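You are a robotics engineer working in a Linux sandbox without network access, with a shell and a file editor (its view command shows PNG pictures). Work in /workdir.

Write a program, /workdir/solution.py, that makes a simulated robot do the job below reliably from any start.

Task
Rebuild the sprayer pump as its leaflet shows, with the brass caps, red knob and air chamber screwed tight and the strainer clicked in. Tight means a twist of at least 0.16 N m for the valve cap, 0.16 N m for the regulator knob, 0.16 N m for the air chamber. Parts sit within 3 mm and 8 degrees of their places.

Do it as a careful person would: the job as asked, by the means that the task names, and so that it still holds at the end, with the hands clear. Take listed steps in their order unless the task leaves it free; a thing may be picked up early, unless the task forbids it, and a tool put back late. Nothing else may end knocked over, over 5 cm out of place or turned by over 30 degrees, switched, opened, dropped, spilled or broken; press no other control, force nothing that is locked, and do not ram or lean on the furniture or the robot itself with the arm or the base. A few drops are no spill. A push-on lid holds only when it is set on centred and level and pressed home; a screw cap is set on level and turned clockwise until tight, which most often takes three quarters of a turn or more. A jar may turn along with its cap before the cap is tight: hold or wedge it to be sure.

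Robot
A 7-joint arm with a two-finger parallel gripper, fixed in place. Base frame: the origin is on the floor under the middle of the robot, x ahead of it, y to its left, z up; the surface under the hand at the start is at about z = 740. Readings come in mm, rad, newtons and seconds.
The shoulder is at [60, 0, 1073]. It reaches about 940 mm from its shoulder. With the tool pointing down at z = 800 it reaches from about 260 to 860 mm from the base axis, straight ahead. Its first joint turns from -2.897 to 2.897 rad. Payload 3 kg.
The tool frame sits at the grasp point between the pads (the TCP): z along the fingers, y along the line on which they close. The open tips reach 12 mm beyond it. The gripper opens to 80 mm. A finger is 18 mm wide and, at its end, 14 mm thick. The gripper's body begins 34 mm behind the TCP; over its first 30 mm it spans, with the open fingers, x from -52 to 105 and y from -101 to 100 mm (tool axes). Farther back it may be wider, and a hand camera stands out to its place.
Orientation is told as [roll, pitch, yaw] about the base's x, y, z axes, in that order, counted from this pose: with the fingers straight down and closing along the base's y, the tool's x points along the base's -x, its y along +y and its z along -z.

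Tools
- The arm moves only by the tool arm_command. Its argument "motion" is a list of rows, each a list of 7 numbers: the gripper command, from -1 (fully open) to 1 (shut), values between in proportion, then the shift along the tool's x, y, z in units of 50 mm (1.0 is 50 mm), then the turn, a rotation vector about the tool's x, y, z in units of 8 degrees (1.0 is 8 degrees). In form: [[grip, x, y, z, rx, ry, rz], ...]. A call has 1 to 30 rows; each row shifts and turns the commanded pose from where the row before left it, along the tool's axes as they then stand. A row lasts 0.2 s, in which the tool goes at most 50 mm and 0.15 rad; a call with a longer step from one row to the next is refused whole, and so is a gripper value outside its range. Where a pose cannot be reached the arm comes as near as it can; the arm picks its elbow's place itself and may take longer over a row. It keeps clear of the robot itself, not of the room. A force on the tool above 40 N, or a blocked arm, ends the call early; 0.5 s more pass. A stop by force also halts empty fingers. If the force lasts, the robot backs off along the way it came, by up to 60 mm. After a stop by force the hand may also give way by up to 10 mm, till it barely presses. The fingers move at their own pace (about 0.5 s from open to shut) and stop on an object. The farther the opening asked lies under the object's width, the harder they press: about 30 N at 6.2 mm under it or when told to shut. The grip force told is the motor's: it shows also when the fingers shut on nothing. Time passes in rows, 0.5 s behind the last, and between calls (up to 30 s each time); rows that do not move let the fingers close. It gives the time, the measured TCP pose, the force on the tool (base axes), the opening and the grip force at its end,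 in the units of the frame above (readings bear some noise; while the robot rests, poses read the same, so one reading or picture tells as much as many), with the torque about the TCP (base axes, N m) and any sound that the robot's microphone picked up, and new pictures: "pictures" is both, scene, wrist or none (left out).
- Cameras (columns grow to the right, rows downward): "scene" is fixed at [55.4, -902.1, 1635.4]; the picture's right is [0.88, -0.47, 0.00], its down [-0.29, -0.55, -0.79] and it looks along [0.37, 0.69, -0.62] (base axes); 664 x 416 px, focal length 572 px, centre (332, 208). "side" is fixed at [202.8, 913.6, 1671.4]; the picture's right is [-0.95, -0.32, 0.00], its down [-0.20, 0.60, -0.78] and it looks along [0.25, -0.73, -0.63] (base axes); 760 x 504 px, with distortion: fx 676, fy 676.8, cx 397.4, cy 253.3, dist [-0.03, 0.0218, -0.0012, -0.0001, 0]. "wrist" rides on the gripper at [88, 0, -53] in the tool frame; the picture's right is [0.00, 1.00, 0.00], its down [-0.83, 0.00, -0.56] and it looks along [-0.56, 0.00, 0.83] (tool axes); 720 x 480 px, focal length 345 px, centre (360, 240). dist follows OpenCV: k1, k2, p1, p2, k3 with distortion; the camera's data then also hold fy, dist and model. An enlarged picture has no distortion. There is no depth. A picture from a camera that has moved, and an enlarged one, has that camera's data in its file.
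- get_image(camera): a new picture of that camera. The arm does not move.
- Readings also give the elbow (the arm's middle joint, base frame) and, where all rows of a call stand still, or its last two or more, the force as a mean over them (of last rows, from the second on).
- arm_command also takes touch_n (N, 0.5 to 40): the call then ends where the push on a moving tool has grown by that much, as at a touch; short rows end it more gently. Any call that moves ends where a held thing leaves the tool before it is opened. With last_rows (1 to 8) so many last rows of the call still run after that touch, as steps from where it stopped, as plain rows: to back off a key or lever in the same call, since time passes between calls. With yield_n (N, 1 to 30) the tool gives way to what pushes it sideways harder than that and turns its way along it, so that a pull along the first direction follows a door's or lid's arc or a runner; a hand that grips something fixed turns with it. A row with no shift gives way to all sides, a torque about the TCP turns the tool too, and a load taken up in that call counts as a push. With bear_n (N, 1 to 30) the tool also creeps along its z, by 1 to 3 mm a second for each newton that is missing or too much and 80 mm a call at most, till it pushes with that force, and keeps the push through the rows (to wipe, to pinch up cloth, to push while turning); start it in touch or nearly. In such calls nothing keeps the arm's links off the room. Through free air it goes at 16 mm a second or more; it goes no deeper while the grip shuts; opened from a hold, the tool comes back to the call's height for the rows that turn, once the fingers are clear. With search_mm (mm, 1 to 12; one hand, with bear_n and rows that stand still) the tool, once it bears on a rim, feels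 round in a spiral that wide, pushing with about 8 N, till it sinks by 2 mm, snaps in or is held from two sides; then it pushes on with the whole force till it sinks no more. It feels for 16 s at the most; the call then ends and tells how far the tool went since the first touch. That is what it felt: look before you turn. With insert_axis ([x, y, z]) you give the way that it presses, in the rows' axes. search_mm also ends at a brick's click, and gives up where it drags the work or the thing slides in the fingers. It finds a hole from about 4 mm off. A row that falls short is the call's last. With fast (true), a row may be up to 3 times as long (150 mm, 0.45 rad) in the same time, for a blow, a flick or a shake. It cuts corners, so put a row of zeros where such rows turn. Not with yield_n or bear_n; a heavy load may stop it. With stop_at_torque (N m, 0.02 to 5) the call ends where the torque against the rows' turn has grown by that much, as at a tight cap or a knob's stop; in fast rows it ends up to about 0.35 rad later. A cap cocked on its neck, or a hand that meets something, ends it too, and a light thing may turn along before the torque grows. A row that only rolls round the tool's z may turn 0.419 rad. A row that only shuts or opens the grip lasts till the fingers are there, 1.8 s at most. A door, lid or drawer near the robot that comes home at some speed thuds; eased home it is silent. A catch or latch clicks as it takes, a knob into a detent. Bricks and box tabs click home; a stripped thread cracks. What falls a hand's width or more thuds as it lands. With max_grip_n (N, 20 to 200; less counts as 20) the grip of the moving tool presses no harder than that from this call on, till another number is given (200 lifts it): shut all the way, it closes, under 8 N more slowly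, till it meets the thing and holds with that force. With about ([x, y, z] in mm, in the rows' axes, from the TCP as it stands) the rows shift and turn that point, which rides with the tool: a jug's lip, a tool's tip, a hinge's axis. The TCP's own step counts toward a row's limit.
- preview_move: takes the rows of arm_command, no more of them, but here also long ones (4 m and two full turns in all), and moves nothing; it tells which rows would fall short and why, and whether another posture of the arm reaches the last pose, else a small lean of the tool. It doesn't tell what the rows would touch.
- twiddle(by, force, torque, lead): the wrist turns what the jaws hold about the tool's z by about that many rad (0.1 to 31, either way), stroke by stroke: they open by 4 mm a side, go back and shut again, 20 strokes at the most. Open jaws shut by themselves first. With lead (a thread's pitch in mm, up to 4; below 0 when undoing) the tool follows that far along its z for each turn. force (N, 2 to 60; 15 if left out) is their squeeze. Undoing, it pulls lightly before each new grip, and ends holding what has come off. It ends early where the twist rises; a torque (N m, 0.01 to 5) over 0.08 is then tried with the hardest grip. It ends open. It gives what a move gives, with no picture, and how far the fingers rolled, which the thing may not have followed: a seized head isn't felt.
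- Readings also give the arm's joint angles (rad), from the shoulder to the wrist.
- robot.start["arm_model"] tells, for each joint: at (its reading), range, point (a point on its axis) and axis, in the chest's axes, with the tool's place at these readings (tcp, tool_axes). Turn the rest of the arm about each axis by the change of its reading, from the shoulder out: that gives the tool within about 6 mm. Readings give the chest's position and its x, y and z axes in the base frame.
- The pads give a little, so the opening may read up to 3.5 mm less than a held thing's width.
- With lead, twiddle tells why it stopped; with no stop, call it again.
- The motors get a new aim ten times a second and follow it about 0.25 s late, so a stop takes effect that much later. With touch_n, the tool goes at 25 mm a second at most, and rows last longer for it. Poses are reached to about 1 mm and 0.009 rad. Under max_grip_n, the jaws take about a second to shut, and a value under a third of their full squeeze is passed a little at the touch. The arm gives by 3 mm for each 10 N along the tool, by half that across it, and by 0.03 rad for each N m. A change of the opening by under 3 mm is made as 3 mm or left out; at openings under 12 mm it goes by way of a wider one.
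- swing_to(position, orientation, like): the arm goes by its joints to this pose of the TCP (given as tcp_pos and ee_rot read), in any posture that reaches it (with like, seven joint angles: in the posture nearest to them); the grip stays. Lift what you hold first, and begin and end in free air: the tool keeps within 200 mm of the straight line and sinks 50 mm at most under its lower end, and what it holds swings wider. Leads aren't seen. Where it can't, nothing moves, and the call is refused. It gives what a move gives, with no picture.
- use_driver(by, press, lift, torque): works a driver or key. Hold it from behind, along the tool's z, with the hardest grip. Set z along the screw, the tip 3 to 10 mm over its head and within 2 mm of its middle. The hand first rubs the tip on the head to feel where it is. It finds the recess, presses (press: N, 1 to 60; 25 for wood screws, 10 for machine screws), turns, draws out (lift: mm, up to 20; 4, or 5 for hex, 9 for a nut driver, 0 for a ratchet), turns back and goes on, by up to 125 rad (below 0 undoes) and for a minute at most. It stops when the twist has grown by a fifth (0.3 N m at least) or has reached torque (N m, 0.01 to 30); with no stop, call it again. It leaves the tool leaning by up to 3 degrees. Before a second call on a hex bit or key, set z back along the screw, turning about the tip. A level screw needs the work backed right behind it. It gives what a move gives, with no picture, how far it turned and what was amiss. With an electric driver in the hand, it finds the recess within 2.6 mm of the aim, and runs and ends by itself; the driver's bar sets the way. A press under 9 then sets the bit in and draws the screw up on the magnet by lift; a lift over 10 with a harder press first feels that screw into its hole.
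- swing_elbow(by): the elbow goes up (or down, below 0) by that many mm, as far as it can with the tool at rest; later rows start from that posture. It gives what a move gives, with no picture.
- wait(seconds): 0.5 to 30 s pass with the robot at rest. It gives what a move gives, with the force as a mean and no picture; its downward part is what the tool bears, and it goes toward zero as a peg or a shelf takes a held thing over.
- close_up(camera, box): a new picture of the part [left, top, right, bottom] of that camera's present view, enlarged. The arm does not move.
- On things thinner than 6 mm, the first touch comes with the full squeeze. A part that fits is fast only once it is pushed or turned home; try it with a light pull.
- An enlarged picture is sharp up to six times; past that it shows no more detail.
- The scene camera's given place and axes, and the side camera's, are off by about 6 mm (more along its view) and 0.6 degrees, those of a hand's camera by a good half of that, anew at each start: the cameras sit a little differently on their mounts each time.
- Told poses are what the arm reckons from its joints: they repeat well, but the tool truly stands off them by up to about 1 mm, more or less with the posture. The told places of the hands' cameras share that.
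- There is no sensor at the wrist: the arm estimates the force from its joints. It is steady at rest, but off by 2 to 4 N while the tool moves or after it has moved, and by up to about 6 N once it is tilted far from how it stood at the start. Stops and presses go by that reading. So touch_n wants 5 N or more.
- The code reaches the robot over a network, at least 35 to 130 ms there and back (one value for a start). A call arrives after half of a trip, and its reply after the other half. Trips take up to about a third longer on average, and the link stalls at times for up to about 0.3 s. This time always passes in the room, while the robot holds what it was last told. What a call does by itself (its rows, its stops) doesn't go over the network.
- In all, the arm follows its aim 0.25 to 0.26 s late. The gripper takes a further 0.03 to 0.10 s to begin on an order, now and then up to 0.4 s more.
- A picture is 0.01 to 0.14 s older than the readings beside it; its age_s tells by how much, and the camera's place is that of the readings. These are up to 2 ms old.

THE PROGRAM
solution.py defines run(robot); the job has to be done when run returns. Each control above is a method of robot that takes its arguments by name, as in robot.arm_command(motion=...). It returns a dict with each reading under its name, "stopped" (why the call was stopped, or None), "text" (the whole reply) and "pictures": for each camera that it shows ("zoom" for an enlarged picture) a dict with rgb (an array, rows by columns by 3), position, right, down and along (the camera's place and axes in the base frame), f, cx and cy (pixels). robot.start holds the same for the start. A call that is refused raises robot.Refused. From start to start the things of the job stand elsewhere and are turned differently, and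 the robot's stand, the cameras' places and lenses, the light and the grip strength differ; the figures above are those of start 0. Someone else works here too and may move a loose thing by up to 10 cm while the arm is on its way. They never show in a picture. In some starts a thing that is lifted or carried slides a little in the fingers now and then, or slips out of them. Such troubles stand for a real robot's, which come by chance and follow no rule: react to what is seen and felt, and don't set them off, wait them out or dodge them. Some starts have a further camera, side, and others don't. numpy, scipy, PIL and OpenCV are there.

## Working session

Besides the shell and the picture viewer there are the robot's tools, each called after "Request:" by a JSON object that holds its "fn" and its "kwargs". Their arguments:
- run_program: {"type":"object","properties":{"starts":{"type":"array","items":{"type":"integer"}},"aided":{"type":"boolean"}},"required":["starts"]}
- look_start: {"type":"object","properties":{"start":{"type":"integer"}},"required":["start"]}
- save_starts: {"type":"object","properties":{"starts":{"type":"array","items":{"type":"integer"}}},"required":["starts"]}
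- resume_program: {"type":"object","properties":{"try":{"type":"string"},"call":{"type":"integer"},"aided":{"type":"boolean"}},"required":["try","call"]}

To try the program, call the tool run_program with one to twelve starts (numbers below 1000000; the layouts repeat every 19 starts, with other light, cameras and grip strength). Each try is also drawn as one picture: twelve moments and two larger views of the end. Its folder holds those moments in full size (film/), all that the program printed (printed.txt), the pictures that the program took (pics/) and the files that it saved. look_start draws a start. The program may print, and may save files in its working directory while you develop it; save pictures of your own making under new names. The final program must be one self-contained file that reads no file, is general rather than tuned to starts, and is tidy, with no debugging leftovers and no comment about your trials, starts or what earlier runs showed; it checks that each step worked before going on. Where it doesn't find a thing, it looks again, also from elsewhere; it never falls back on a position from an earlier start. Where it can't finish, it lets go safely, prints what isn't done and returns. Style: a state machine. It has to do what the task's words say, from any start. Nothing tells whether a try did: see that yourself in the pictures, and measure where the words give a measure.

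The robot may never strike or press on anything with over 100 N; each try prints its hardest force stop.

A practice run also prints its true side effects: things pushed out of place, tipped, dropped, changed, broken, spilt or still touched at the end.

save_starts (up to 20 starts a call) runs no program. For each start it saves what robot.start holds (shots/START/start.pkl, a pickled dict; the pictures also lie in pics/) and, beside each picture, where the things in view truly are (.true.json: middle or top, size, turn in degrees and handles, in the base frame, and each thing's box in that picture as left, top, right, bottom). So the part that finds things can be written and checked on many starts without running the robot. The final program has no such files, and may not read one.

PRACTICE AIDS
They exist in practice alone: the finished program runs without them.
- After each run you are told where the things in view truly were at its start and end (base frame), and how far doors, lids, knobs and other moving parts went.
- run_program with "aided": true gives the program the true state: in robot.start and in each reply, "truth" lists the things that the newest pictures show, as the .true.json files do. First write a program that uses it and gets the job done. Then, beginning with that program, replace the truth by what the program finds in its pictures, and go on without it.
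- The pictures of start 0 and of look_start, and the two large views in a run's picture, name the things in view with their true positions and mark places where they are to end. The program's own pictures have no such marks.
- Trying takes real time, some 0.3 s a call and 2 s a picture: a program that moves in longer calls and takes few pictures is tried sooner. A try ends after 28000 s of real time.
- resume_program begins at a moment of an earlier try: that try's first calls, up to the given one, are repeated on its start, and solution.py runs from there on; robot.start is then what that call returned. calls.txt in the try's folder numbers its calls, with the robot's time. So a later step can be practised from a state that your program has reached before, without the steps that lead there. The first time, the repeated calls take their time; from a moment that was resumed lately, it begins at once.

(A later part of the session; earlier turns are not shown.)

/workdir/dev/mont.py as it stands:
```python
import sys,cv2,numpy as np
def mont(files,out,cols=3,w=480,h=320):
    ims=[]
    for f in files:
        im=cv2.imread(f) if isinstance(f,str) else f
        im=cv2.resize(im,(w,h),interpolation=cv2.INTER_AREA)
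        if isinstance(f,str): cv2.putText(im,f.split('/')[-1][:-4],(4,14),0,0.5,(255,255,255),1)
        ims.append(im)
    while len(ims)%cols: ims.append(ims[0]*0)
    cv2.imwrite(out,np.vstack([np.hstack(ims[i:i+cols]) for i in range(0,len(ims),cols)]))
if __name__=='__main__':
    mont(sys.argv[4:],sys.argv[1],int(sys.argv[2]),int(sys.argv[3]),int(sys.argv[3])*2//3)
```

```bash
cd /workdir && cat build.sh && wc -l src/*.py && cat src/45_station.py
```

```text
#!/bin/bash
# with snippets: dev build; without: the clean program (notes stripped)
cd /workdir; cat src/*.py > dev/lib.py
if [ $# -gt 0 ]; then cat dev/lib.py "$@" > solution.py; else python - <<'PY'
import re
s=open('dev/lib.py').read()
s=s.replace('\n    def note(self, *what):\n        pass\n','')
s=re.sub(r'(?m)^ +self\.note\(.*\)\n','',s)
open('solution.py','w').write(s)
PY
fi
    96 src/10_core.py
   260 src/20_arm.py
    74 src/30_view.py
   142 src/35_parts.py
   135 src/40_pump.py
   329 src/45_station.py
   145 src/50_bench.py
   106 src/55_stray.py
   372 src/60_plan.py
   831 src/70_job.py
  2490 total

# --------------------------------------------------------------------------------- the station

@dataclass
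class Block:
    """An upright prism with rounded corners that stands on the table; in the pump's frame."""
    middle: tuple
    half: tuple             # half length and width, without the rounding
    rounding: float
    top: float
    colours: tuple = ()     # the colours of parts that cannot be told from it
    turn: float = 0.0

    def points(self, margin=0.0):
        ring = circle(24) @ turn_z(np.pi / 24)
        ring = np.sign(ring) * (*self.half, 0.0) + ring * (self.rounding + margin)
        ring = ring @ turn_z(self.turn).T + (*self.middle, 0.0)
        return np.vstack([ring, ring + UP * self.top])

    def holds(self, spot, margin=0.0):
        return np.all(abs((spot[:2] - self.middle) @ turn_z(self.turn)[:2, :2]) < np.add(self.half, margin))


GREYS = ("steel", "white", "dark", "black", "mesh", "gleam", "hollow")
METALS = GREYS + ("brass", "yellow")
COLOURS = METALS + ("blue", "green", "red")
RED_PLATE = Block((0.0, 0.0), PLATE[:2], 0.0, PLATE[2], ("red",))
RING_BAR = Block((16.0, -175.0), (22.0, 8.5), 0.0, 15.0)
RACK = Block((-15.0, 237.0), (13.0, 88.0), 0.0, 12.0)
FIXTURES = [RED_PLATE, RING_BAR, RACK,
            Block((16.0, -175.0), (22.0, 22.0), 0.0, 4.0),              # the foot of the ring's stand
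            Block((0.0, 0.0), (45.0, 85.0), 4.0, 21.0, METALS),         # the pump's body
            Block((-34.0, -103.0), (1.0, 15.0), 8.0, 26.0, METALS)]     # its outlet
FIXTURES += [Block((x, 0.0), half, radius, top, METALS * (top == 28.0))     # its round pipes
             for x, half in ((-34.0, (0.0, 64.0)), (34.0, (0.0, 72.0)), (0.0, (34.0, 0.0)))
             for radius, top in ((8.5, 24.5), (6.8, 28.0), (4.0, PIPE_TOP))]
FIXTURES += [Block((x, y), (0.0, 0.0), 6.0, 10.0, GREYS) for x in (-52.0, 52.0) for y in (-101.0, 101.0)]
FIXTURES += [Block((x, y), (0.0, 0.0), radius, top, METALS) for x, y, rim in PORTS.values()
             for radius, top in ((20.0, 36.0), (NECK_RADIUS + 0.5, rim))]
TABLE_AREA = ((-418.0, -560.0), (370.0, 438.0))
# What stands at the neighbouring places of the bench, and the wall behind it.
OTHER_JOBS = [Block((10.0, -660.0), (105.0, 205.0), 0.0, 35.0, COLOURS),
              Block((270.0, -700.0), (120.0, 215.0), 0.0, 270.0, COLOURS),
              Block((0.0, 700.0), (400.0, 220.0), 0.0, 50.0), Block((0.0, 850.0), (400.0, 220.0), 0.0, 150.0),
              Block((270.0, 780.0), (120.0, 215.0), 0.0, 270.0), Block((875.0, 0.0), (500.0, 2000.0), 0.0, 2000.0)]


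@dataclass
class Leaflet:
    """The leaning leaflet and its prop; in the pump's frame."""
    foot: tuple = (152.0, 0.0, 0.0)     # the middle of its lower edge
    turn: float = 0.0
    SLOPE, LENGTH, HALF_WIDTH, DEPTH = 1.035, 305.0, 215.0, 200.0
    RISE = np.array([np.cos(SLOPE), 0.0, np.sin(SLOPE)])

    def place(self, points):
        return np.asarray(points) @ turn_z(self.turn).T + self.foot

    def points(self):
        return self.place([corner + (0.0, side * self.HALF_WIDTH, 0.0) for side in (1, -1)
                           for corner in (np.zeros(3), self.RISE * self.LENGTH, level(0.0) * self.DEPTH)])

    def blocks(self):
        steps = np.r_[np.arange(0.0, 40.0, 1.0), np.arange(40.0, self.DEPTH + 1.0, 4.0)]
        return [Block(self.place(((near + far) / 2, 0.0, 0.0))[:2], ((far - near) / 2, self.HALF_WIDTH), 0.0,
                      min(far * np.tan(self.SLOPE), self.LENGTH * self.RISE[2]), turn=self.turn)
                for near, far in zip(steps, steps[1:])]

    @classmethod
    def find(cls, sights, pump):
        """The place at which its edges best part paper from wood."""
        edge = [((0.0, y, 0.0), cls.RISE, -level(0.0)) for y in np.arange(-190.0, 191.0, 20.0)]
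        edge += [(cls.RISE * up + (0.0, side * cls.HALF_WIDTH, 0.0), (0.0, -side, 0.0), (0.0, side, 0.0))
                 for up in np.arange(10.0, 150.0, 12.0) for side in (1.0, -1.0)]
        points, inward, outside = np.moveaxis(np.array(edge), 1, 0)
        papers = [cv2.GaussianBlur(sight.like["steel"], (0, 0), 1.5) for sight in sights]

        def contrast(leaflet):
            total = 0.0
            for sight, paper in zip(sights, papers):
                on, off = (sight.view.project(pump.place(leaflet.place(points + gap * way)))
                           for way in (inward, outside))
                total += np.sum((sample(paper, on) - sample(paper, off))[sight.decides(on, "steel")])
            return total

        best = cls()
        for step, counts, gap in ((6.0, (10, 0, 6), 5.0), (5.0, (0, 40, 0), 4.0), (2.0, (3, 2, 3), 4.0),
                                  (0.7, (3, 1, 3), 1.5)):
            steps = np.stack(np.meshgrid(*(np.arange(-n, n + 1) * step for n in counts)), axis=-1).reshape(-1, 3)
            best = max((cls(np.add(best.foot, (x, y, 0.0)), best.turn + turn / 250.0) for x, y, turn in steps),
                       key=contrast)
        return best


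def finger_shells(opening):
    """The corners of the fingers' convex pieces, in the tool's frame."""
    pad = corners((-9.0, 0.0, -6.0), (9.0, 14.0, TIP))
    link = np.vstack([corners((-9.0, 1.0, -5.0), (9.0, 15.0, -6.0)), corners((-11.0, 0.0, -24.0), (11.0, 28.0, -42.0))])
    return [(shell + (0.0, opening / 2, 0.0)) * (1.0, side, 1.0) for shell in (pad, link) for side in (1.0, -1.0)]


# ------------------------------------------------------------------------------- finding parts

def ramp(values, low, high):
    return np.clip(2.0 * (values - low) / (high - low) - 1.0, -1.0, 1.0)


def local_mean(image, weights, size):
    """The weighted mean of an image over about size pixels round each pixel."""
    shape = image.shape[::-1]
    small = [cv2.resize(layer.astype(np.float32), (shape[0] // 8, shape[1] // 8), interpolation=cv2.INTER_AREA)
             for layer in (image * weights, weights)]
    total, share = (cv2.GaussianBlur(layer, (0, 0), size / 8.0) + 0.01 * layer.mean() for layer in small)
    return cv2.resize(total / share, shape)


def likeness(view):
    """For each colour how much each pixel looks like it, from -1 to 1, judged against the wood near it."""
    red, blue, light = view.tints()
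    warmth, yellowness = red - blue, -blue - 1.15 * red
    size = 25.0 * view.scale(view.on_plane(np.array([view.width, view.height]) / 2, TABLE_Z))
    wood = (abs(yellowness) < 0.08) & (abs(warmth - 0.47) < 0.13)
    if wood.mean() > 0.03:
        wood_warmth, light = local_mean(warmth, wood, size), light - local_mean(light, wood, size)
    else:
        wood_warmth, light = 0.5, light - np.median(light)
    every = np.minimum.reduce
    like = {"steel": every([ramp(warmth, wood_warmth - 0.02, wood_warmth - 0.17), ramp(warmth, -0.2, -0.05),
                            ramp(yellowness, 0.3, 0.15)]),
            "blue": every([ramp(blue, -0.1, 0.16), ramp(red, 0.3, 0.0)]),
            "green": every([ramp(red, -0.02, -0.35), ramp(blue, 0.05, -0.15)]),
            "red": every([ramp(red, 0.36, 0.7), ramp(blue, -0.9, -0.5)]),
            "brass": every([ramp(yellowness, 0.12, 0.36), ramp(yellowness, 1.3, 1.0), ramp(red, -0.2, -0.08)]),
            "yellow": every([ramp(yellowness, 0.4, 0.9), ramp(red, -0.2, -0.08)])}
    like["red"] = np.maximum(like["red"], every([ramp(red + blue, 0.08, 0.24), ramp(red, 0.08, 0.2),
                                                 ramp(light, 0.0, 0.3)]))   # a glare turns it pink
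    like["white"] = every([like["steel"], ramp(light, 0.1, 0.5)])
    like["dark"] = every([like["steel"], ramp(light, 0.5, 0.1)])
    like["black"] = every([like["steel"], ramp(light, 0.0, -0.3)])
    like["hollow"] = np.minimum(ramp(light, 0.8, 0.4), 0.8)
    like["mesh"] = np.maximum(like["steel"], like["green"])
    like["gleam"] = np.maximum.reduce([like["brass"], every([ramp(light, 0.4, 0.7), ramp(red, 0.3, 0.15)]),
                                       ramp(view.rgb[..., 1], 215.0, 245.0)])
    return like


class Sight:
    """A view, what its pixels look like, and where other things leave that undecided (likeness 0)."""

    def __init__(self, view, opening):
        self.view, self.like = view, likeness(view)
        self.hidden = np.zeros((view.height, view.width), bool)
        self.vague = {colour: self.hidden.copy() for colour in COLOURS}
        axes = view.told @ CAMERA_AXES.T
        tcp = view.picture["position"] - axes @ CAMERA_AT
        for shell in finger_shells(opening):
            self.hidden |= self.covered(tcp + shell @ axes.T, 0.7 if shell[:, 2].max() > 0 else 3.0)

    def covered(self, points, margin=0.0):
        """The pixels that a convex thing covers, with a margin in mm."""
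        depths = (points - self.view.eye) @ self.view.axes[:, 2] - 5.0
        front, back = points[depths > 0], points[depths <= 0]
        if not len(front):
            return np.zeros_like(self.hidden)
        shares = depths[depths > 0][:, None] / (depths[depths > 0][:, None] - depths[depths <= 0])
        cuts = front[:, None] + shares[..., None] * (back - front[:, None])
        mask = paint(np.zeros(self.hidden.shape, np.uint8), self.view.project(np.vstack([front, *cuts])))
        size = 2 * int(round(min(margin * self.view.scale(points.mean(axis=0)), 20.0))) + 1
        return cv2.dilate(mask, np.ones((size, size), np.uint8)) > 0

    def ignore(self, points, colours=COLOURS, margin=1.5):
        mask = self.covered(points, margin)
        for colour in colours:
            self.vague[colour] |= mask

    def evidence(self, colour):
        return np.where(self.hidden | (self.vague[colour] & (self.like[colour] > -0.5)), 0.0, self.like[colour])

    def decides(self, pixels, colour):
        columns, rows = np.round(np.clip(pixels, 0, (self.view.width - 1, self.view.height - 1))).astype(int).T
        return self.view.shows(pixels) & ~self.hidden[rows, columns] & ~self.vague[colour][rows, columns]

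    def face_of(self, part):
        """Pixels spread over a part's picture, for each of its pieces with its colour."""
        inner = [(colour, [(h, r * share) for h, r in profile[1:-1] for share in (0.75, 0.9)])
                 for colour, profile in part.kind.pieces]
        return [(colour, self.view.project(part.coloured(profile, 12))) for colour, profile in inner]

    def shown_share(self, part):
        return float(np.mean(np.concatenate([self.decides(pixels, colour) for colour, pixels in self.face_of(part)])))

    def colour_share(self, part):
        """The share of a part's picture that has the part's colour."""
        return float(np.mean(np.concatenate([sample(self.like["gleam" if colour == "brass" else colour], pixels) > -0.3
                                             for colour, pixels in self.face_of(part)])))


def resting_axes(kind, upset):
    """The ways in which a kind can rest, each with a weight for how likely that is; upset if one has had a fall."""
    if kind in (BALL, RING):
        return [(UP, 1.0)]
    turns = np.arange(12 if kind in (SEAT, SPRING, CAGE, CAP, KNOB) else 24) * np.pi / 12
    weight = 1.0 if kind in (STRAINER, CHAMBER) else 0.85 if upset else 0.65
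    lying = [(level(turn) * np.cos(kind.lean) + UP * np.sin(kind.lean), weight) for turn in turns]
    return [(UP, 1.0)] + lying + [(-UP, 0.8)] * (upset and kind is CAGE)


def explain_blob(sight, evidence, box, bench):
    """The parts that best account for the colours in a box of a view, best first."""
    view, (left, top, width, height) = sight.view, box
    middle = np.array([left + width / 2, top + height / 2])
    shrink = min(1.0, 1.2 / view.scale(view.on_plane(middle, TABLE_Z)))
    density = (shrink * view.scale(view.on_plane(middle, TABLE_Z))) ** 2
    size = (np.array([width, height]) * shrink + 70 * np.sqrt(density)).astype(int)
    offset = size / 2 - middle * shrink
    warp = np.column_stack([np.eye(2) * shrink, offset])
    inside = np.zeros(size[::-1], bool)
    low = (np.array([left, top]) * shrink + offset).astype(int)
    high = (size / 2 + np.array([width, height]) * shrink / 2).astype(int)
    inside[low[1] - 2:high[1] + 3, low[0] - 2:high[0] + 3] = True
    maps = {colour: cv2.warpAffine(image, warp, tuple(map(int, size))) for colour, image in evidence.items()}
    maps = {colour: np.where(inside, image, np.minimum(image, 0.0)) for colour, image in maps.items()}

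    guesses = []
    for kind in bench.unfitted():
        main = max(kind.pieces, key=lambda piece: max(r for _, r in piece[1]))[0]
        shown = maps[main] if main != "brass" else maps["gleam"]
        if np.sum(shown > 0) / density < 0.5 * (kind.core * kind.radius) ** 2:
            continue
        for axis, weight in resting_axes(kind, kind in bench.upset):
            part = Part.resting(kind, view.on_plane(middle, TABLE_Z + kind.radius), axis, TABLE_Z)
            layers = [(colour, view.project(points) * shrink) for colour, points in part.layers(view.eye)]
            every = np.vstack([pixels for _, pixels in layers])
            corner = every.min(axis=0)
            labels = np.zeros((every.max(axis=0) - corner + 2).astype(int)[::-1], np.uint8)
            if np.any(np.array(labels.shape[::-1]) >= size):
                continue
            for colour, pixels in layers:
                paint(labels, pixels - corner, 99 if colour == "any" else COLOURS.index(colour) + 1)
            masks = {COLOURS[label - 1]: (labels == label).astype(np.float32)
                     for label in np.unique(labels) if 0 < label < 99}
            weight *= 1.2 if "dark" in masks else 1.0
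            guesses.append((part, weight, masks, labels > 0, view.project(part.centre) * shrink - corner))

    found = []
    while guesses and len(found) < 6:
        leaders, alive = {}, []
        for guess in guesses:
            part, weight, masks, cover, anchor = guess
            scores = sum(cv2.matchTemplate(maps[colour], mask, cv2.TM_CCORR) for colour, mask in masks.items())
            _, score, _, place = cv2.minMaxLoc(scores)
            match = score / sum(mask.sum() for mask in masks.values())
            if match > 0.3:
                alive.append(guess)
                entry = (weight * match ** 1.5 * cover.sum(), match, place, guess)
                group = part.kind, round(part.axis[2])
                leaders[group] = max(leaders.get(group, entry), entry, key=lambda e: e[0])
        guesses, finalists = alive, []
        for score, match, place, (part, _, _, cover, anchor) in sorted(leaders.values(), key=lambda e: -e[0])[:3]:
            pixel, rise = (place + anchor - offset) / shrink, part.centre[2] - TABLE_Z
            part = replace(part, centre=view.on_plane(pixel, bench.floor_at(view, pixel, rise) + rise))
            part, agree = fit_resting(part, [sight])
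            finalists.append((score * (0.3 + agree), replace(part, match=float(np.sqrt(match * agree))), place, cover))
        if not finalists:
            break
        _, part, (x, y), cover = max(finalists, key=lambda entry: entry[0])
        found.append(part)
        taken = np.zeros(inside.shape, np.uint8)
        taken[y:y + cover.shape[0], x:x + cover.shape[1]] = cover
        rim = cv2.dilate(taken, np.ones((3, 3), np.uint8)) > 0
        maps = {colour: np.where(rim, np.where(taken, -0.4, 0.0), image).astype(np.float32)
                for colour, image in maps.items()}
    return found


def find_parts(sight, bench):
    """All loose parts that a sight shows."""
    evidence = {colour: sight.evidence(colour).astype(np.float32) for colour in COLOURS}
    coloured = (np.max([evidence[colour] for colour in COLOURS if colour != "hollow"], axis=0) > 0.2).astype(np.uint8)
    coloured = cv2.morphologyEx(coloured, cv2.MORPH_CLOSE, np.ones((3, 3)))
    count, _, stats, middles = cv2.connectedComponentsWithStats(coloured)
    found, view = [], sight.view
    for box, middle in zip(stats[1:count], middles[1:count]):
        scale = view.scale(view.on_plane(middle, TABLE_Z))
        if scale > 0.5 and box[4] / scale ** 2 > 60.0 and max(box[2:4]) / scale < 250.0:
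            found += explain_blob(sight, evidence, box[:4], bench)
    return found


def fit_outline(part, sights, shifts, turns=(), reaches=(3.0, 1.5, 1.0), spread=4.0):
    """Moves a part along shifts and about turns till its outline lies on the edges in the sights.

    Gives the moved part and the share of the outline to be seen that agrees with it.
    """
    total = np.zeros(len(shifts) + len(turns))
    agree = 0.0
    for reach in reaches:
        slopes, misses, looked = [], [], 0
        for sight in sights:
            view = sight.view
            scale = view.scale(part.centre)
            for points, normals, colour in part.outline(view):
                pixels = view.project(points)
                image = sight.like["gleam" if colour == "brass" else colour]
                seen, strength = probe(-image, pixels, normals, max(reach * scale, 1.5), max(0.25 * scale, 0.7))
                clear = sight.decides(pixels + normals * 0.5 * scale, colour)
                good = clear & (strength > 0.08)
                looked += clear.sum()
                moves = [*shifts, *(np.cross(turn, points - part.centre) / 20.0 for turn in turns)]
                slopes.append(np.column_stack([np.sum((view.project(points + 0.1 * move) - pixels) * normals, axis=1)
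                                               for move in moves])[good] / (0.1 * scale))
                misses.append(np.sum((seen - pixels) * normals, axis=1)[good] / scale)
        slopes, misses = np.vstack(slopes), np.concatenate(misses)
        slopes = np.column_stack([slopes, np.ones(len(slopes))])    # blur makes an outline swell or shrink
        prior = np.diag([1.0 / spread ** 2] * len(total) + [max(0.5, 0.5 * scale ** 2)])
        step = np.zeros(len(total) + 1)
        for _ in range(8):
            weights = 1.0 / (1.0 + ((misses - slopes @ step) / (0.3 * reach)) ** 2)
            step = np.linalg.solve((slopes.T * weights) @ slopes + prior,
                                   (slopes.T * weights) @ misses - prior @ np.r_[total, 0.0])
        total += step[:-1]
        agree = np.sum(abs(misses - slopes @ step) < max(0.5, 1.5 / scale)) / max(looked, 20)
        turn = Rotation.from_rotvec(step[len(shifts):-1] @ np.reshape(turns, (-1, 3)) / 20.0)
        part = replace(part, centre=part.centre + step[:len(shifts)] @ shifts, axis=turn.apply(part.axis))
    return part, float(agree)


def fit_resting(part, sights):
    return fit_outline(part, sights, np.eye(3)[:2], [UP] if part.lying else [])
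```

```bash
cd /workdir && cat dev/t64.py && cat dev/rp.py | head -80
```

```text
import sys,time; sys.path.insert(0,'dev')
from rp import *
r=Clean('072_start141'); b=r.bench; pump=b.pump; print(r.cast)
b.fitted=[Part.resting(k,pump.rim(p),UP,pump.origin[2]+HOME[k]) for k,p in STEPS[:-1]]
own=[f for f in r.files if '/000_' not in f]; c=r.cast; r.cast=np.zeros(2); print(colour_cast([r.view(f) for f in own[1:8:2]],pump)); r.cast=c
for n in ('1553_wrist','1554_zoom','1557_wrist','1564_wrist','1567_wrist','1568_zoom','1640_zoom','1647_zoom'):
    v=r.view(f'runs/085_start141/pics/{n}.png'); S=b.sight(v,60.0); x,y=v.project(np.array([716,-328,783.])).astype(int)
    P=[p for p in find_parts(S,b)]
    print(n,v.rgb[y-2:y+3,x-2:x+3].mean((0,1)).round(),[round(float(t[y,x]),2) for t in v.tints()],{k:round(float(S.like[k][y,x]),1) for k in ('yellow','brass')},[(p.kind.name,p.centre.round(),round(p.match,2)) for p in P])
"""helpers: pictures of a run"""
import sys,pickle,json,glob,cv2,numpy as np; sys.path.insert(0,'/workdir/dev')
from lib import *
from mont import mont
def UN(p): return {**p,'rgb':cv2.imdecode(p['rgb'],1)}
class Run:
    def __init__(s,name):
        s.d=f'/workdir/runs/{name}'; s.D=pickle.load(open(s.d+'/rec.pkl','rb')); r=s.D['rec'][0]
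        s.mount,s.cast=r['mount'],r['cast']; s.bench=Bench(Pump(*s.D['pump']),Leaflet(*s.D['leaflet']))
        s.files=sorted(glob.glob(s.d+'/pics/*.png'),key=lambda f:int(f.split('/')[-1].split('_')[0]))
    def view(s,f):
        j=json.load(open(f[:-4]+'.json')); j={k:np.array(v) if isinstance(v,list) else v for k,v in j.items()}
        j['rgb']=cv2.imread(f)[...,::-1]; return View(j,s.mount,s.cast)
def draw(im,v,p,c=(0,255,0)):
    for pts,_,_ in p.outline(v):
        for x in v.project(pts): cv2.circle(im,tuple(int(a) for a in x),1,c,-1)
    return im
def bgr(v): return np.ascontiguousarray(v.rgb[...,::-1]).astype(np.uint8)
class Clean(Run):
    """a run without rec.pkl: calibration is redone from its pictures"""
    def __init__(s,name):
        import os
        s.d=f'/workdir/runs/{name}'; s.files=sorted(glob.glob(s.d+'/pics/*.png'),key=lambda f:int(f.split('/')[-1].split('_')[0]))
        own=[f for f in s.files if '/000_' not in f]; s.table=own[8:14]
        if not os.path.exists(s.d+'/cal.pkl'):
            s.mount,s.cast=np.zeros(6),np.zeros(2); V=[s.view(s.d+f'/pics/000_{c}.png') for c in ('wrist','scene')]
            _,pump=max(map(spot_pump,V),key=lambda f:f[0]); s.cast=colour_cast([s.view(f) for f in own[1:8:2]],pump)
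            pump,s.mount,agree=calibrate([s.view(f) for f in own[0:8:2]],pump)
            lf=Leaflet.find([Sight(s.view(f),80.0) for f in s.table[:3]],pump)
            pickle.dump((s.mount,s.cast,(pump.origin,pump.heading),(lf.foot,lf.turn)),open(s.d+'/cal.pkl','wb'))
        s.mount,s.cast,p,l=pickle.load(open(s.d+'/cal.pkl','rb')); s.bench=Bench(Pump(*p),Leaflet(*l))
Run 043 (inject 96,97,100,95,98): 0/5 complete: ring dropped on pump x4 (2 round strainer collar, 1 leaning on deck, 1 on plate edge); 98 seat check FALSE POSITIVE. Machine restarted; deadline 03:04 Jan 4
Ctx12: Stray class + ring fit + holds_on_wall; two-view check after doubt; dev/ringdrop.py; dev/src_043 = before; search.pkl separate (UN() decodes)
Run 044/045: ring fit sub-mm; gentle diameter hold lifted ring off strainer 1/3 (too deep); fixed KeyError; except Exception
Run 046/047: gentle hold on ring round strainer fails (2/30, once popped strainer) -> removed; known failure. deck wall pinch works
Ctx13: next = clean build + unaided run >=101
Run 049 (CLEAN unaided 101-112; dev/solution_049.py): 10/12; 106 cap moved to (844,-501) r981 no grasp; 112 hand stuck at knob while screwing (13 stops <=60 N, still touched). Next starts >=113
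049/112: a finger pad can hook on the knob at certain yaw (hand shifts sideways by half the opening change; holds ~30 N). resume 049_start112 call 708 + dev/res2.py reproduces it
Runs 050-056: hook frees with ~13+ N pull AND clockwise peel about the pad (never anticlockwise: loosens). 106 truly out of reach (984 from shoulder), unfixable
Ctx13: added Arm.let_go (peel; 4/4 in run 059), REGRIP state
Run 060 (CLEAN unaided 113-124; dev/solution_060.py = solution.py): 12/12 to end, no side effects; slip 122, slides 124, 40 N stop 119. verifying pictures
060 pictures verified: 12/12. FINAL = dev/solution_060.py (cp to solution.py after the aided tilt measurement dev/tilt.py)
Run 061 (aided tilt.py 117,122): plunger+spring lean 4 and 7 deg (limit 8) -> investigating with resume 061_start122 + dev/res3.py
```

```bash
cd /workdir && ./build.sh && timeout 300 python dev/t64.py; cat src/30_view.py; cat src/50_bench.py
```

```text
[ 0.00854231 -0.00849243]
[ 0.00863815 -0.00927397]
1553_wrist [254. 251. 148.] [0.0, -0.49, 5.56] {'yellow': -0.7, 'brass': 1.0} [('air chamber', array([ 724., -330.,  762.]), 0.71)]
1554_zoom [252. 248. 204.] [0.0, -0.19, 5.55] {'yellow': -1.0, 'brass': -0.5} []
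1557_wrist [254. 254. 168.] [-0.01, -0.37, 5.57] {'yellow': -1.0, 'brass': 1.0} [('air chamber', array([ 724., -330.,  762.]), 0.62)]
1564_wrist [255. 232.  99.] [0.08, -0.79, 5.49] {'yellow': 0.2, 'brass': 1.0} [('air chamber', array([ 724., -331.,  762.]), 0.84)]
1567_wrist [244. 227. 131.] [0.06, -0.52, 5.47] {'yellow': -0.8, 'brass': 1.0} [('air chamber', array([ 724., -330.,  762.]), 0.66)]
1568_zoom [246. 241. 192.] [0.01, -0.21, 5.51] {'yellow': -1.0, 'brass': -0.4} []
1640_zoom [254. 254. 200.] [-0.01, -0.22, 5.57] {'yellow': -1.0, 'brass': -0.0} []
1647_zoom [253. 249. 171.] [0.01, -0.35, 5.55] {'yellow': -1.0, 'brass': 0.9} []

# ------------------------------------------------------------------------------------ pictures

class View:
    """A picture with its camera. mount is the camera's shift and turn from its told pose."""

    def __init__(self, picture, mount=np.zeros(6), cast=np.zeros(2)):
        self.picture, self.cast = picture, cast
        self.rgb = np.asarray(picture["rgb"], np.float32)
        self.height, self.width = self.rgb.shape[:2]
        self.f, self.centre = picture["f"], np.array([picture["cx"], picture["cy"]]) - 0.5
        u, _, vt = np.linalg.svd(np.column_stack([picture[key] for key in ("right", "down", "along")]))
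        self.told = u @ vt
        self.remount(mount)

    def remount(self, mount):
        self.eye = self.picture["position"] + self.told @ mount[:3]
        self.axes = self.told @ Rotation.from_rotvec(mount[3:]).as_matrix()

    def project(self, points):
        seen = (points - self.eye) @ self.axes
        return self.centre + self.f * seen[..., :2] / np.maximum(seen[..., 2:], 1.0)

    def rays(self, pixels):
        flat = (np.asarray(pixels, float) - self.centre) / self.f
        return np.concatenate([flat, np.ones_like(flat[..., :1])], axis=-1) @ self.axes.T

    def on_plane(self, pixels, z):
        rays = self.rays(pixels)
        return self.eye + rays * (z - self.eye[2]) / np.minimum(rays[..., 2:], -1e-3)

    def grid(self):
        return np.stack(np.meshgrid(np.arange(self.width), np.arange(self.height)), axis=-1)

    def scale(self, point):
        """Pixels to the millimetre at a point."""
        return self.f / max((point - self.eye) @ self.axes[:, 2], 1.0)

    def shows(self, pixels, margin=2.0):
        return np.all((pixels > margin) & (pixels < np.array([self.width, self.height]) - 1 - margin), axis=-1)

    def tints(self, blur=0.8):
        """Redness, blueness (both without the camera's cast) and brightness of each pixel."""
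        logs = np.log(cv2.GaussianBlur(self.rgb, (0, 0), blur) + 8.0)
        return logs[..., 0] - logs[..., 1] - self.cast[0], logs[..., 2] - logs[..., 1] - self.cast[1], logs[..., 1]


def sample(image, pixels):
    return map_coordinates(image, [pixels[..., 1], pixels[..., 0]], order=1, mode="nearest")


def outward(ring):
    """The outward normals of a closed, convex line of pixels."""
    tangents = np.roll(ring, -1, axis=0) - np.roll(ring, 1, axis=0)
    normals = unit(np.column_stack([tangents[:, 1], -tangents[:, 0]]) + 1e-9)
    return normals * np.sign(np.sum((ring - ring.mean(axis=0)) * normals))


def probe(image, pixels, normals, reach, blur, ridge=False):
    """Finds the steepest rise, or the brightest ridge, within reach along each normal.

    Gives the pixels found and their strength, which is 0 where there is no peak within reach.
    """
    step, pad = 0.25, int(12 * blur)
    offsets = np.arange(-int(reach / step) - pad, int(reach / step) + pad + 1) * step
    profiles = sample(image, pixels[:, None] + normals[:, None] * offsets[:, None])
    response = gaussian_filter1d(profiles, blur / step, axis=1, order=1) * blur / step
    if ridge:
        response = -np.gradient(response, axis=1) * blur / step
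    response = response[:, pad:-pad]
    best = response.argmax(axis=1)
    strength = response.max(axis=1) * ((best > 0) & (best < response.shape[1] - 1))
    return pixels + normals * offsets[pad:-pad][best][:, None], strength



CLOSE_TRUST = 1.1       # only a look from close by earns a part more trust than this


class Terrain:
    """The heights of all that stands on the table, widened by a margin."""
    CORNER, SIZE = np.array([-600.0, -800.0]), (1600, 1100)

    def __init__(self, pump, blocks, margin, floor=1.2):
        self.pump = pump
        self.heights = np.full(self.SIZE, floor, np.float32)
        for block in sorted(blocks, key=lambda b: b.top):
            paint(self.heights, block.points(margin)[:24, :2] - self.CORNER, float(max(block.top + margin, floor)))

    def depths(self, points):
        """How far under its surface each point lies."""
        local = self.pump.local(points)
        columns, rows = np.round(np.clip(local[:, :2] - self.CORNER, 0, np.subtract(self.SIZE[::-1], 1))).astype(int).T
        return self.heights[rows, columns] - local[:, 2]

    def shortfall(self, points):
        """By how much points must be raised to be clear; 0 or less if they are."""
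        return float(self.depths(points).max())

    def hides(self, points, eye):
        """For each point, whether it stands between that and an eye."""
        ways = (eye - points) / (eye[2] - points[:, 2:])
        return np.any([self.depths(points + ways * rise) > 0 for rise in np.arange(4.0, 90.0, 5.0)], axis=0)


@dataclass
class Bench:
    """What is known of the table: the pump, the parts fitted to it and the loose ones."""
    pump: Pump
    leaflet: Leaflet = field(default_factory=Leaflet)
    loose: list = field(default_factory=list)
    fitted: list = field(default_factory=list)
    refuted: list = field(default_factory=list)     # parts that a close look did not find where they seemed to be
    upset: set = field(default_factory=set)         # kinds of which a part has been out of the hand's control

    def blocks_of(self, part):
        blocks, axis = [], part.axis @ turn_z(self.pump.heading)
        for _, profile in part.kind.pieces:
            low, high, radius = profile[0][0], profile[-1][0], max(r for _, r in profile)
            middle = self.pump.local(part.at((low + high) / 2))
            top = self.pump.local(part.rings(profile, 16))[:, 2].max()
            run = np.hypot(*axis[:2]) * (high - low) / 2
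            rounding = radius * abs(axis[2])
            blocks.append(Block(middle[:2], (run, radius - rounding), rounding, top, turn=np.arctan2(axis[1], axis[0])))
        return blocks

    def blocks(self, without=()):
        parts = [block for part in self.loose + self.fitted if part not in without for block in self.blocks_of(part)]
        return FIXTURES + OTHER_JOBS + self.leaflet.blocks() + parts

    def terrain(self, margin, without=()):
        return Terrain(self.pump, self.blocks(without), margin)

    def airway(self):
        """The terrain for travel, which also keeps over loose parts that are not where they were seen."""
        return Terrain(self.pump, self.blocks(), margin=12.0, floor=49.0)

    def sight(self, view, opening):
        """A view in which all but the loose parts is accounted for."""
        sight = Sight(view, opening)
        for block in FIXTURES:
            if block.colours:
                sight.ignore(self.pump.place(block.points()), block.colours)
        for part in self.fitted:
            sight.ignore(part.points())
        for points in [self.leaflet.points()] + [block.points() for block in OTHER_JOBS[:2]]:
            sight.hidden |= sight.covered(self.pump.place(points), 1.5)
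        spots = self.pump.local(view.on_plane(view.grid(), self.pump.origin[2]))[..., :2]
        sight.hidden |= np.any((spots < TABLE_AREA[0]) | (spots > TABLE_AREA[1]), axis=-1)
        return sight

    def hide_foreground(self, sight, part):
        """Rules out those pixels of a sight in which something may stand in front of a part."""
        others = [block for other in self.loose + self.fitted if other is not part for block in self.blocks_of(other)]
        eye = sight.view.eye
        for block in FIXTURES + others:
            points = self.pump.place(block.points())
            nearer = np.min((points - part.centre) @ unit(at_height(part.centre - eye, 0.0))) < 0.0
            if nearer and points[:, 2].max() > part.bottom + 2.0 and apart(points.mean(axis=0), part.centre) < 150.0:
                sight.hidden |= sight.covered(points, 1.0)

    def floor_at(self, view, pixel, rise):
        """The height of what a part rests on, if its middle is seen at a pixel and lies so far above that."""
        for block in (RING_BAR, RACK, RED_PLATE):
            floor = self.pump.origin[2] + block.top
            if block.holds(self.pump.local(view.on_plane(pixel, floor + rise)), 3.0):
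                return floor
        return self.pump.origin[2]

    def update(self, sight):
        """Takes in what a sight shows of the loose parts: they may be new, moved or gone."""
        self.loose = [part for part in self.loose if sight.shown_share(part) < 0.9 or sight.colour_share(part) > 0.25]
        for part in self.loose:
            if sight.shown_share(part) < 0.7:
                sight.ignore(part.points())
        for part in find_parts(sight, self):
            if part.match < 0.48 or sight.shown_share(part) < 0.4:
                continue
            part.trust = part.match * sight.shown_share(part) ** 2 * sight.view.scale(part.centre) ** 0.3
            if any(overlap(part, other) and part.trust < 1.15 * other.trust for other in self.refuted):
                continue
            rivals = [other for other in self.loose if overlap(part, other)]
            if all(part.trust > other.trust or sight.colour_share(other) < 0.5 < sight.shown_share(other)
                   for other in rivals):
                self.swap(rivals, [part])

    def swap(self, old, new=()):
        self.loose = [part for part in self.loose if part not in old] + list(new)

    def left(self, kind):
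        return kind.count - sum(part.kind is kind for part in self.fitted)

    def unfitted(self):
        return [kind for kind in KINDS if self.left(kind)]

    def stock(self, kind):
        """The loose parts of a kind, as many as there should be, the surest first."""
        parts = [part for part in self.loose if part.kind is kind]
        return sorted(parts, key=lambda part: -part.trust)[:self.left(kind)]

    def others(self, kind):
        """The loose parts that are surely of another kind."""
        return [part for other in KINDS for part in self.stock(other) if other is not kind and part.trust > 0.5]

    def surplus(self):
        """Things seen only from afar that are one too many of their kind, the surest first."""
        parts = [part for part in self.loose if part not in self.stock(part.kind) and part.trust < CLOSE_TRUST]
        return sorted(parts, key=lambda part: -part.trust)

    def missing(self):
        return [kind for kind in KINDS if len(self.stock(kind)) < self.left(kind)]


def overlap(a, b):
    """Whether two parts would stand in each other, so that they must be one thing."""
    spines = [np.array([part.at(height) for height in np.linspace(0.25, 0.75, 4) * part.kind.height])[:, :2]
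              for part in (a, b)]
    gap = np.linalg.norm(spines[0][:, None] - spines[1], axis=-1).min()
    return gap < 0.6 * sum(min(max(r for _, r in profile) for _, profile in part.kind.pieces) for part in (a, b))
```

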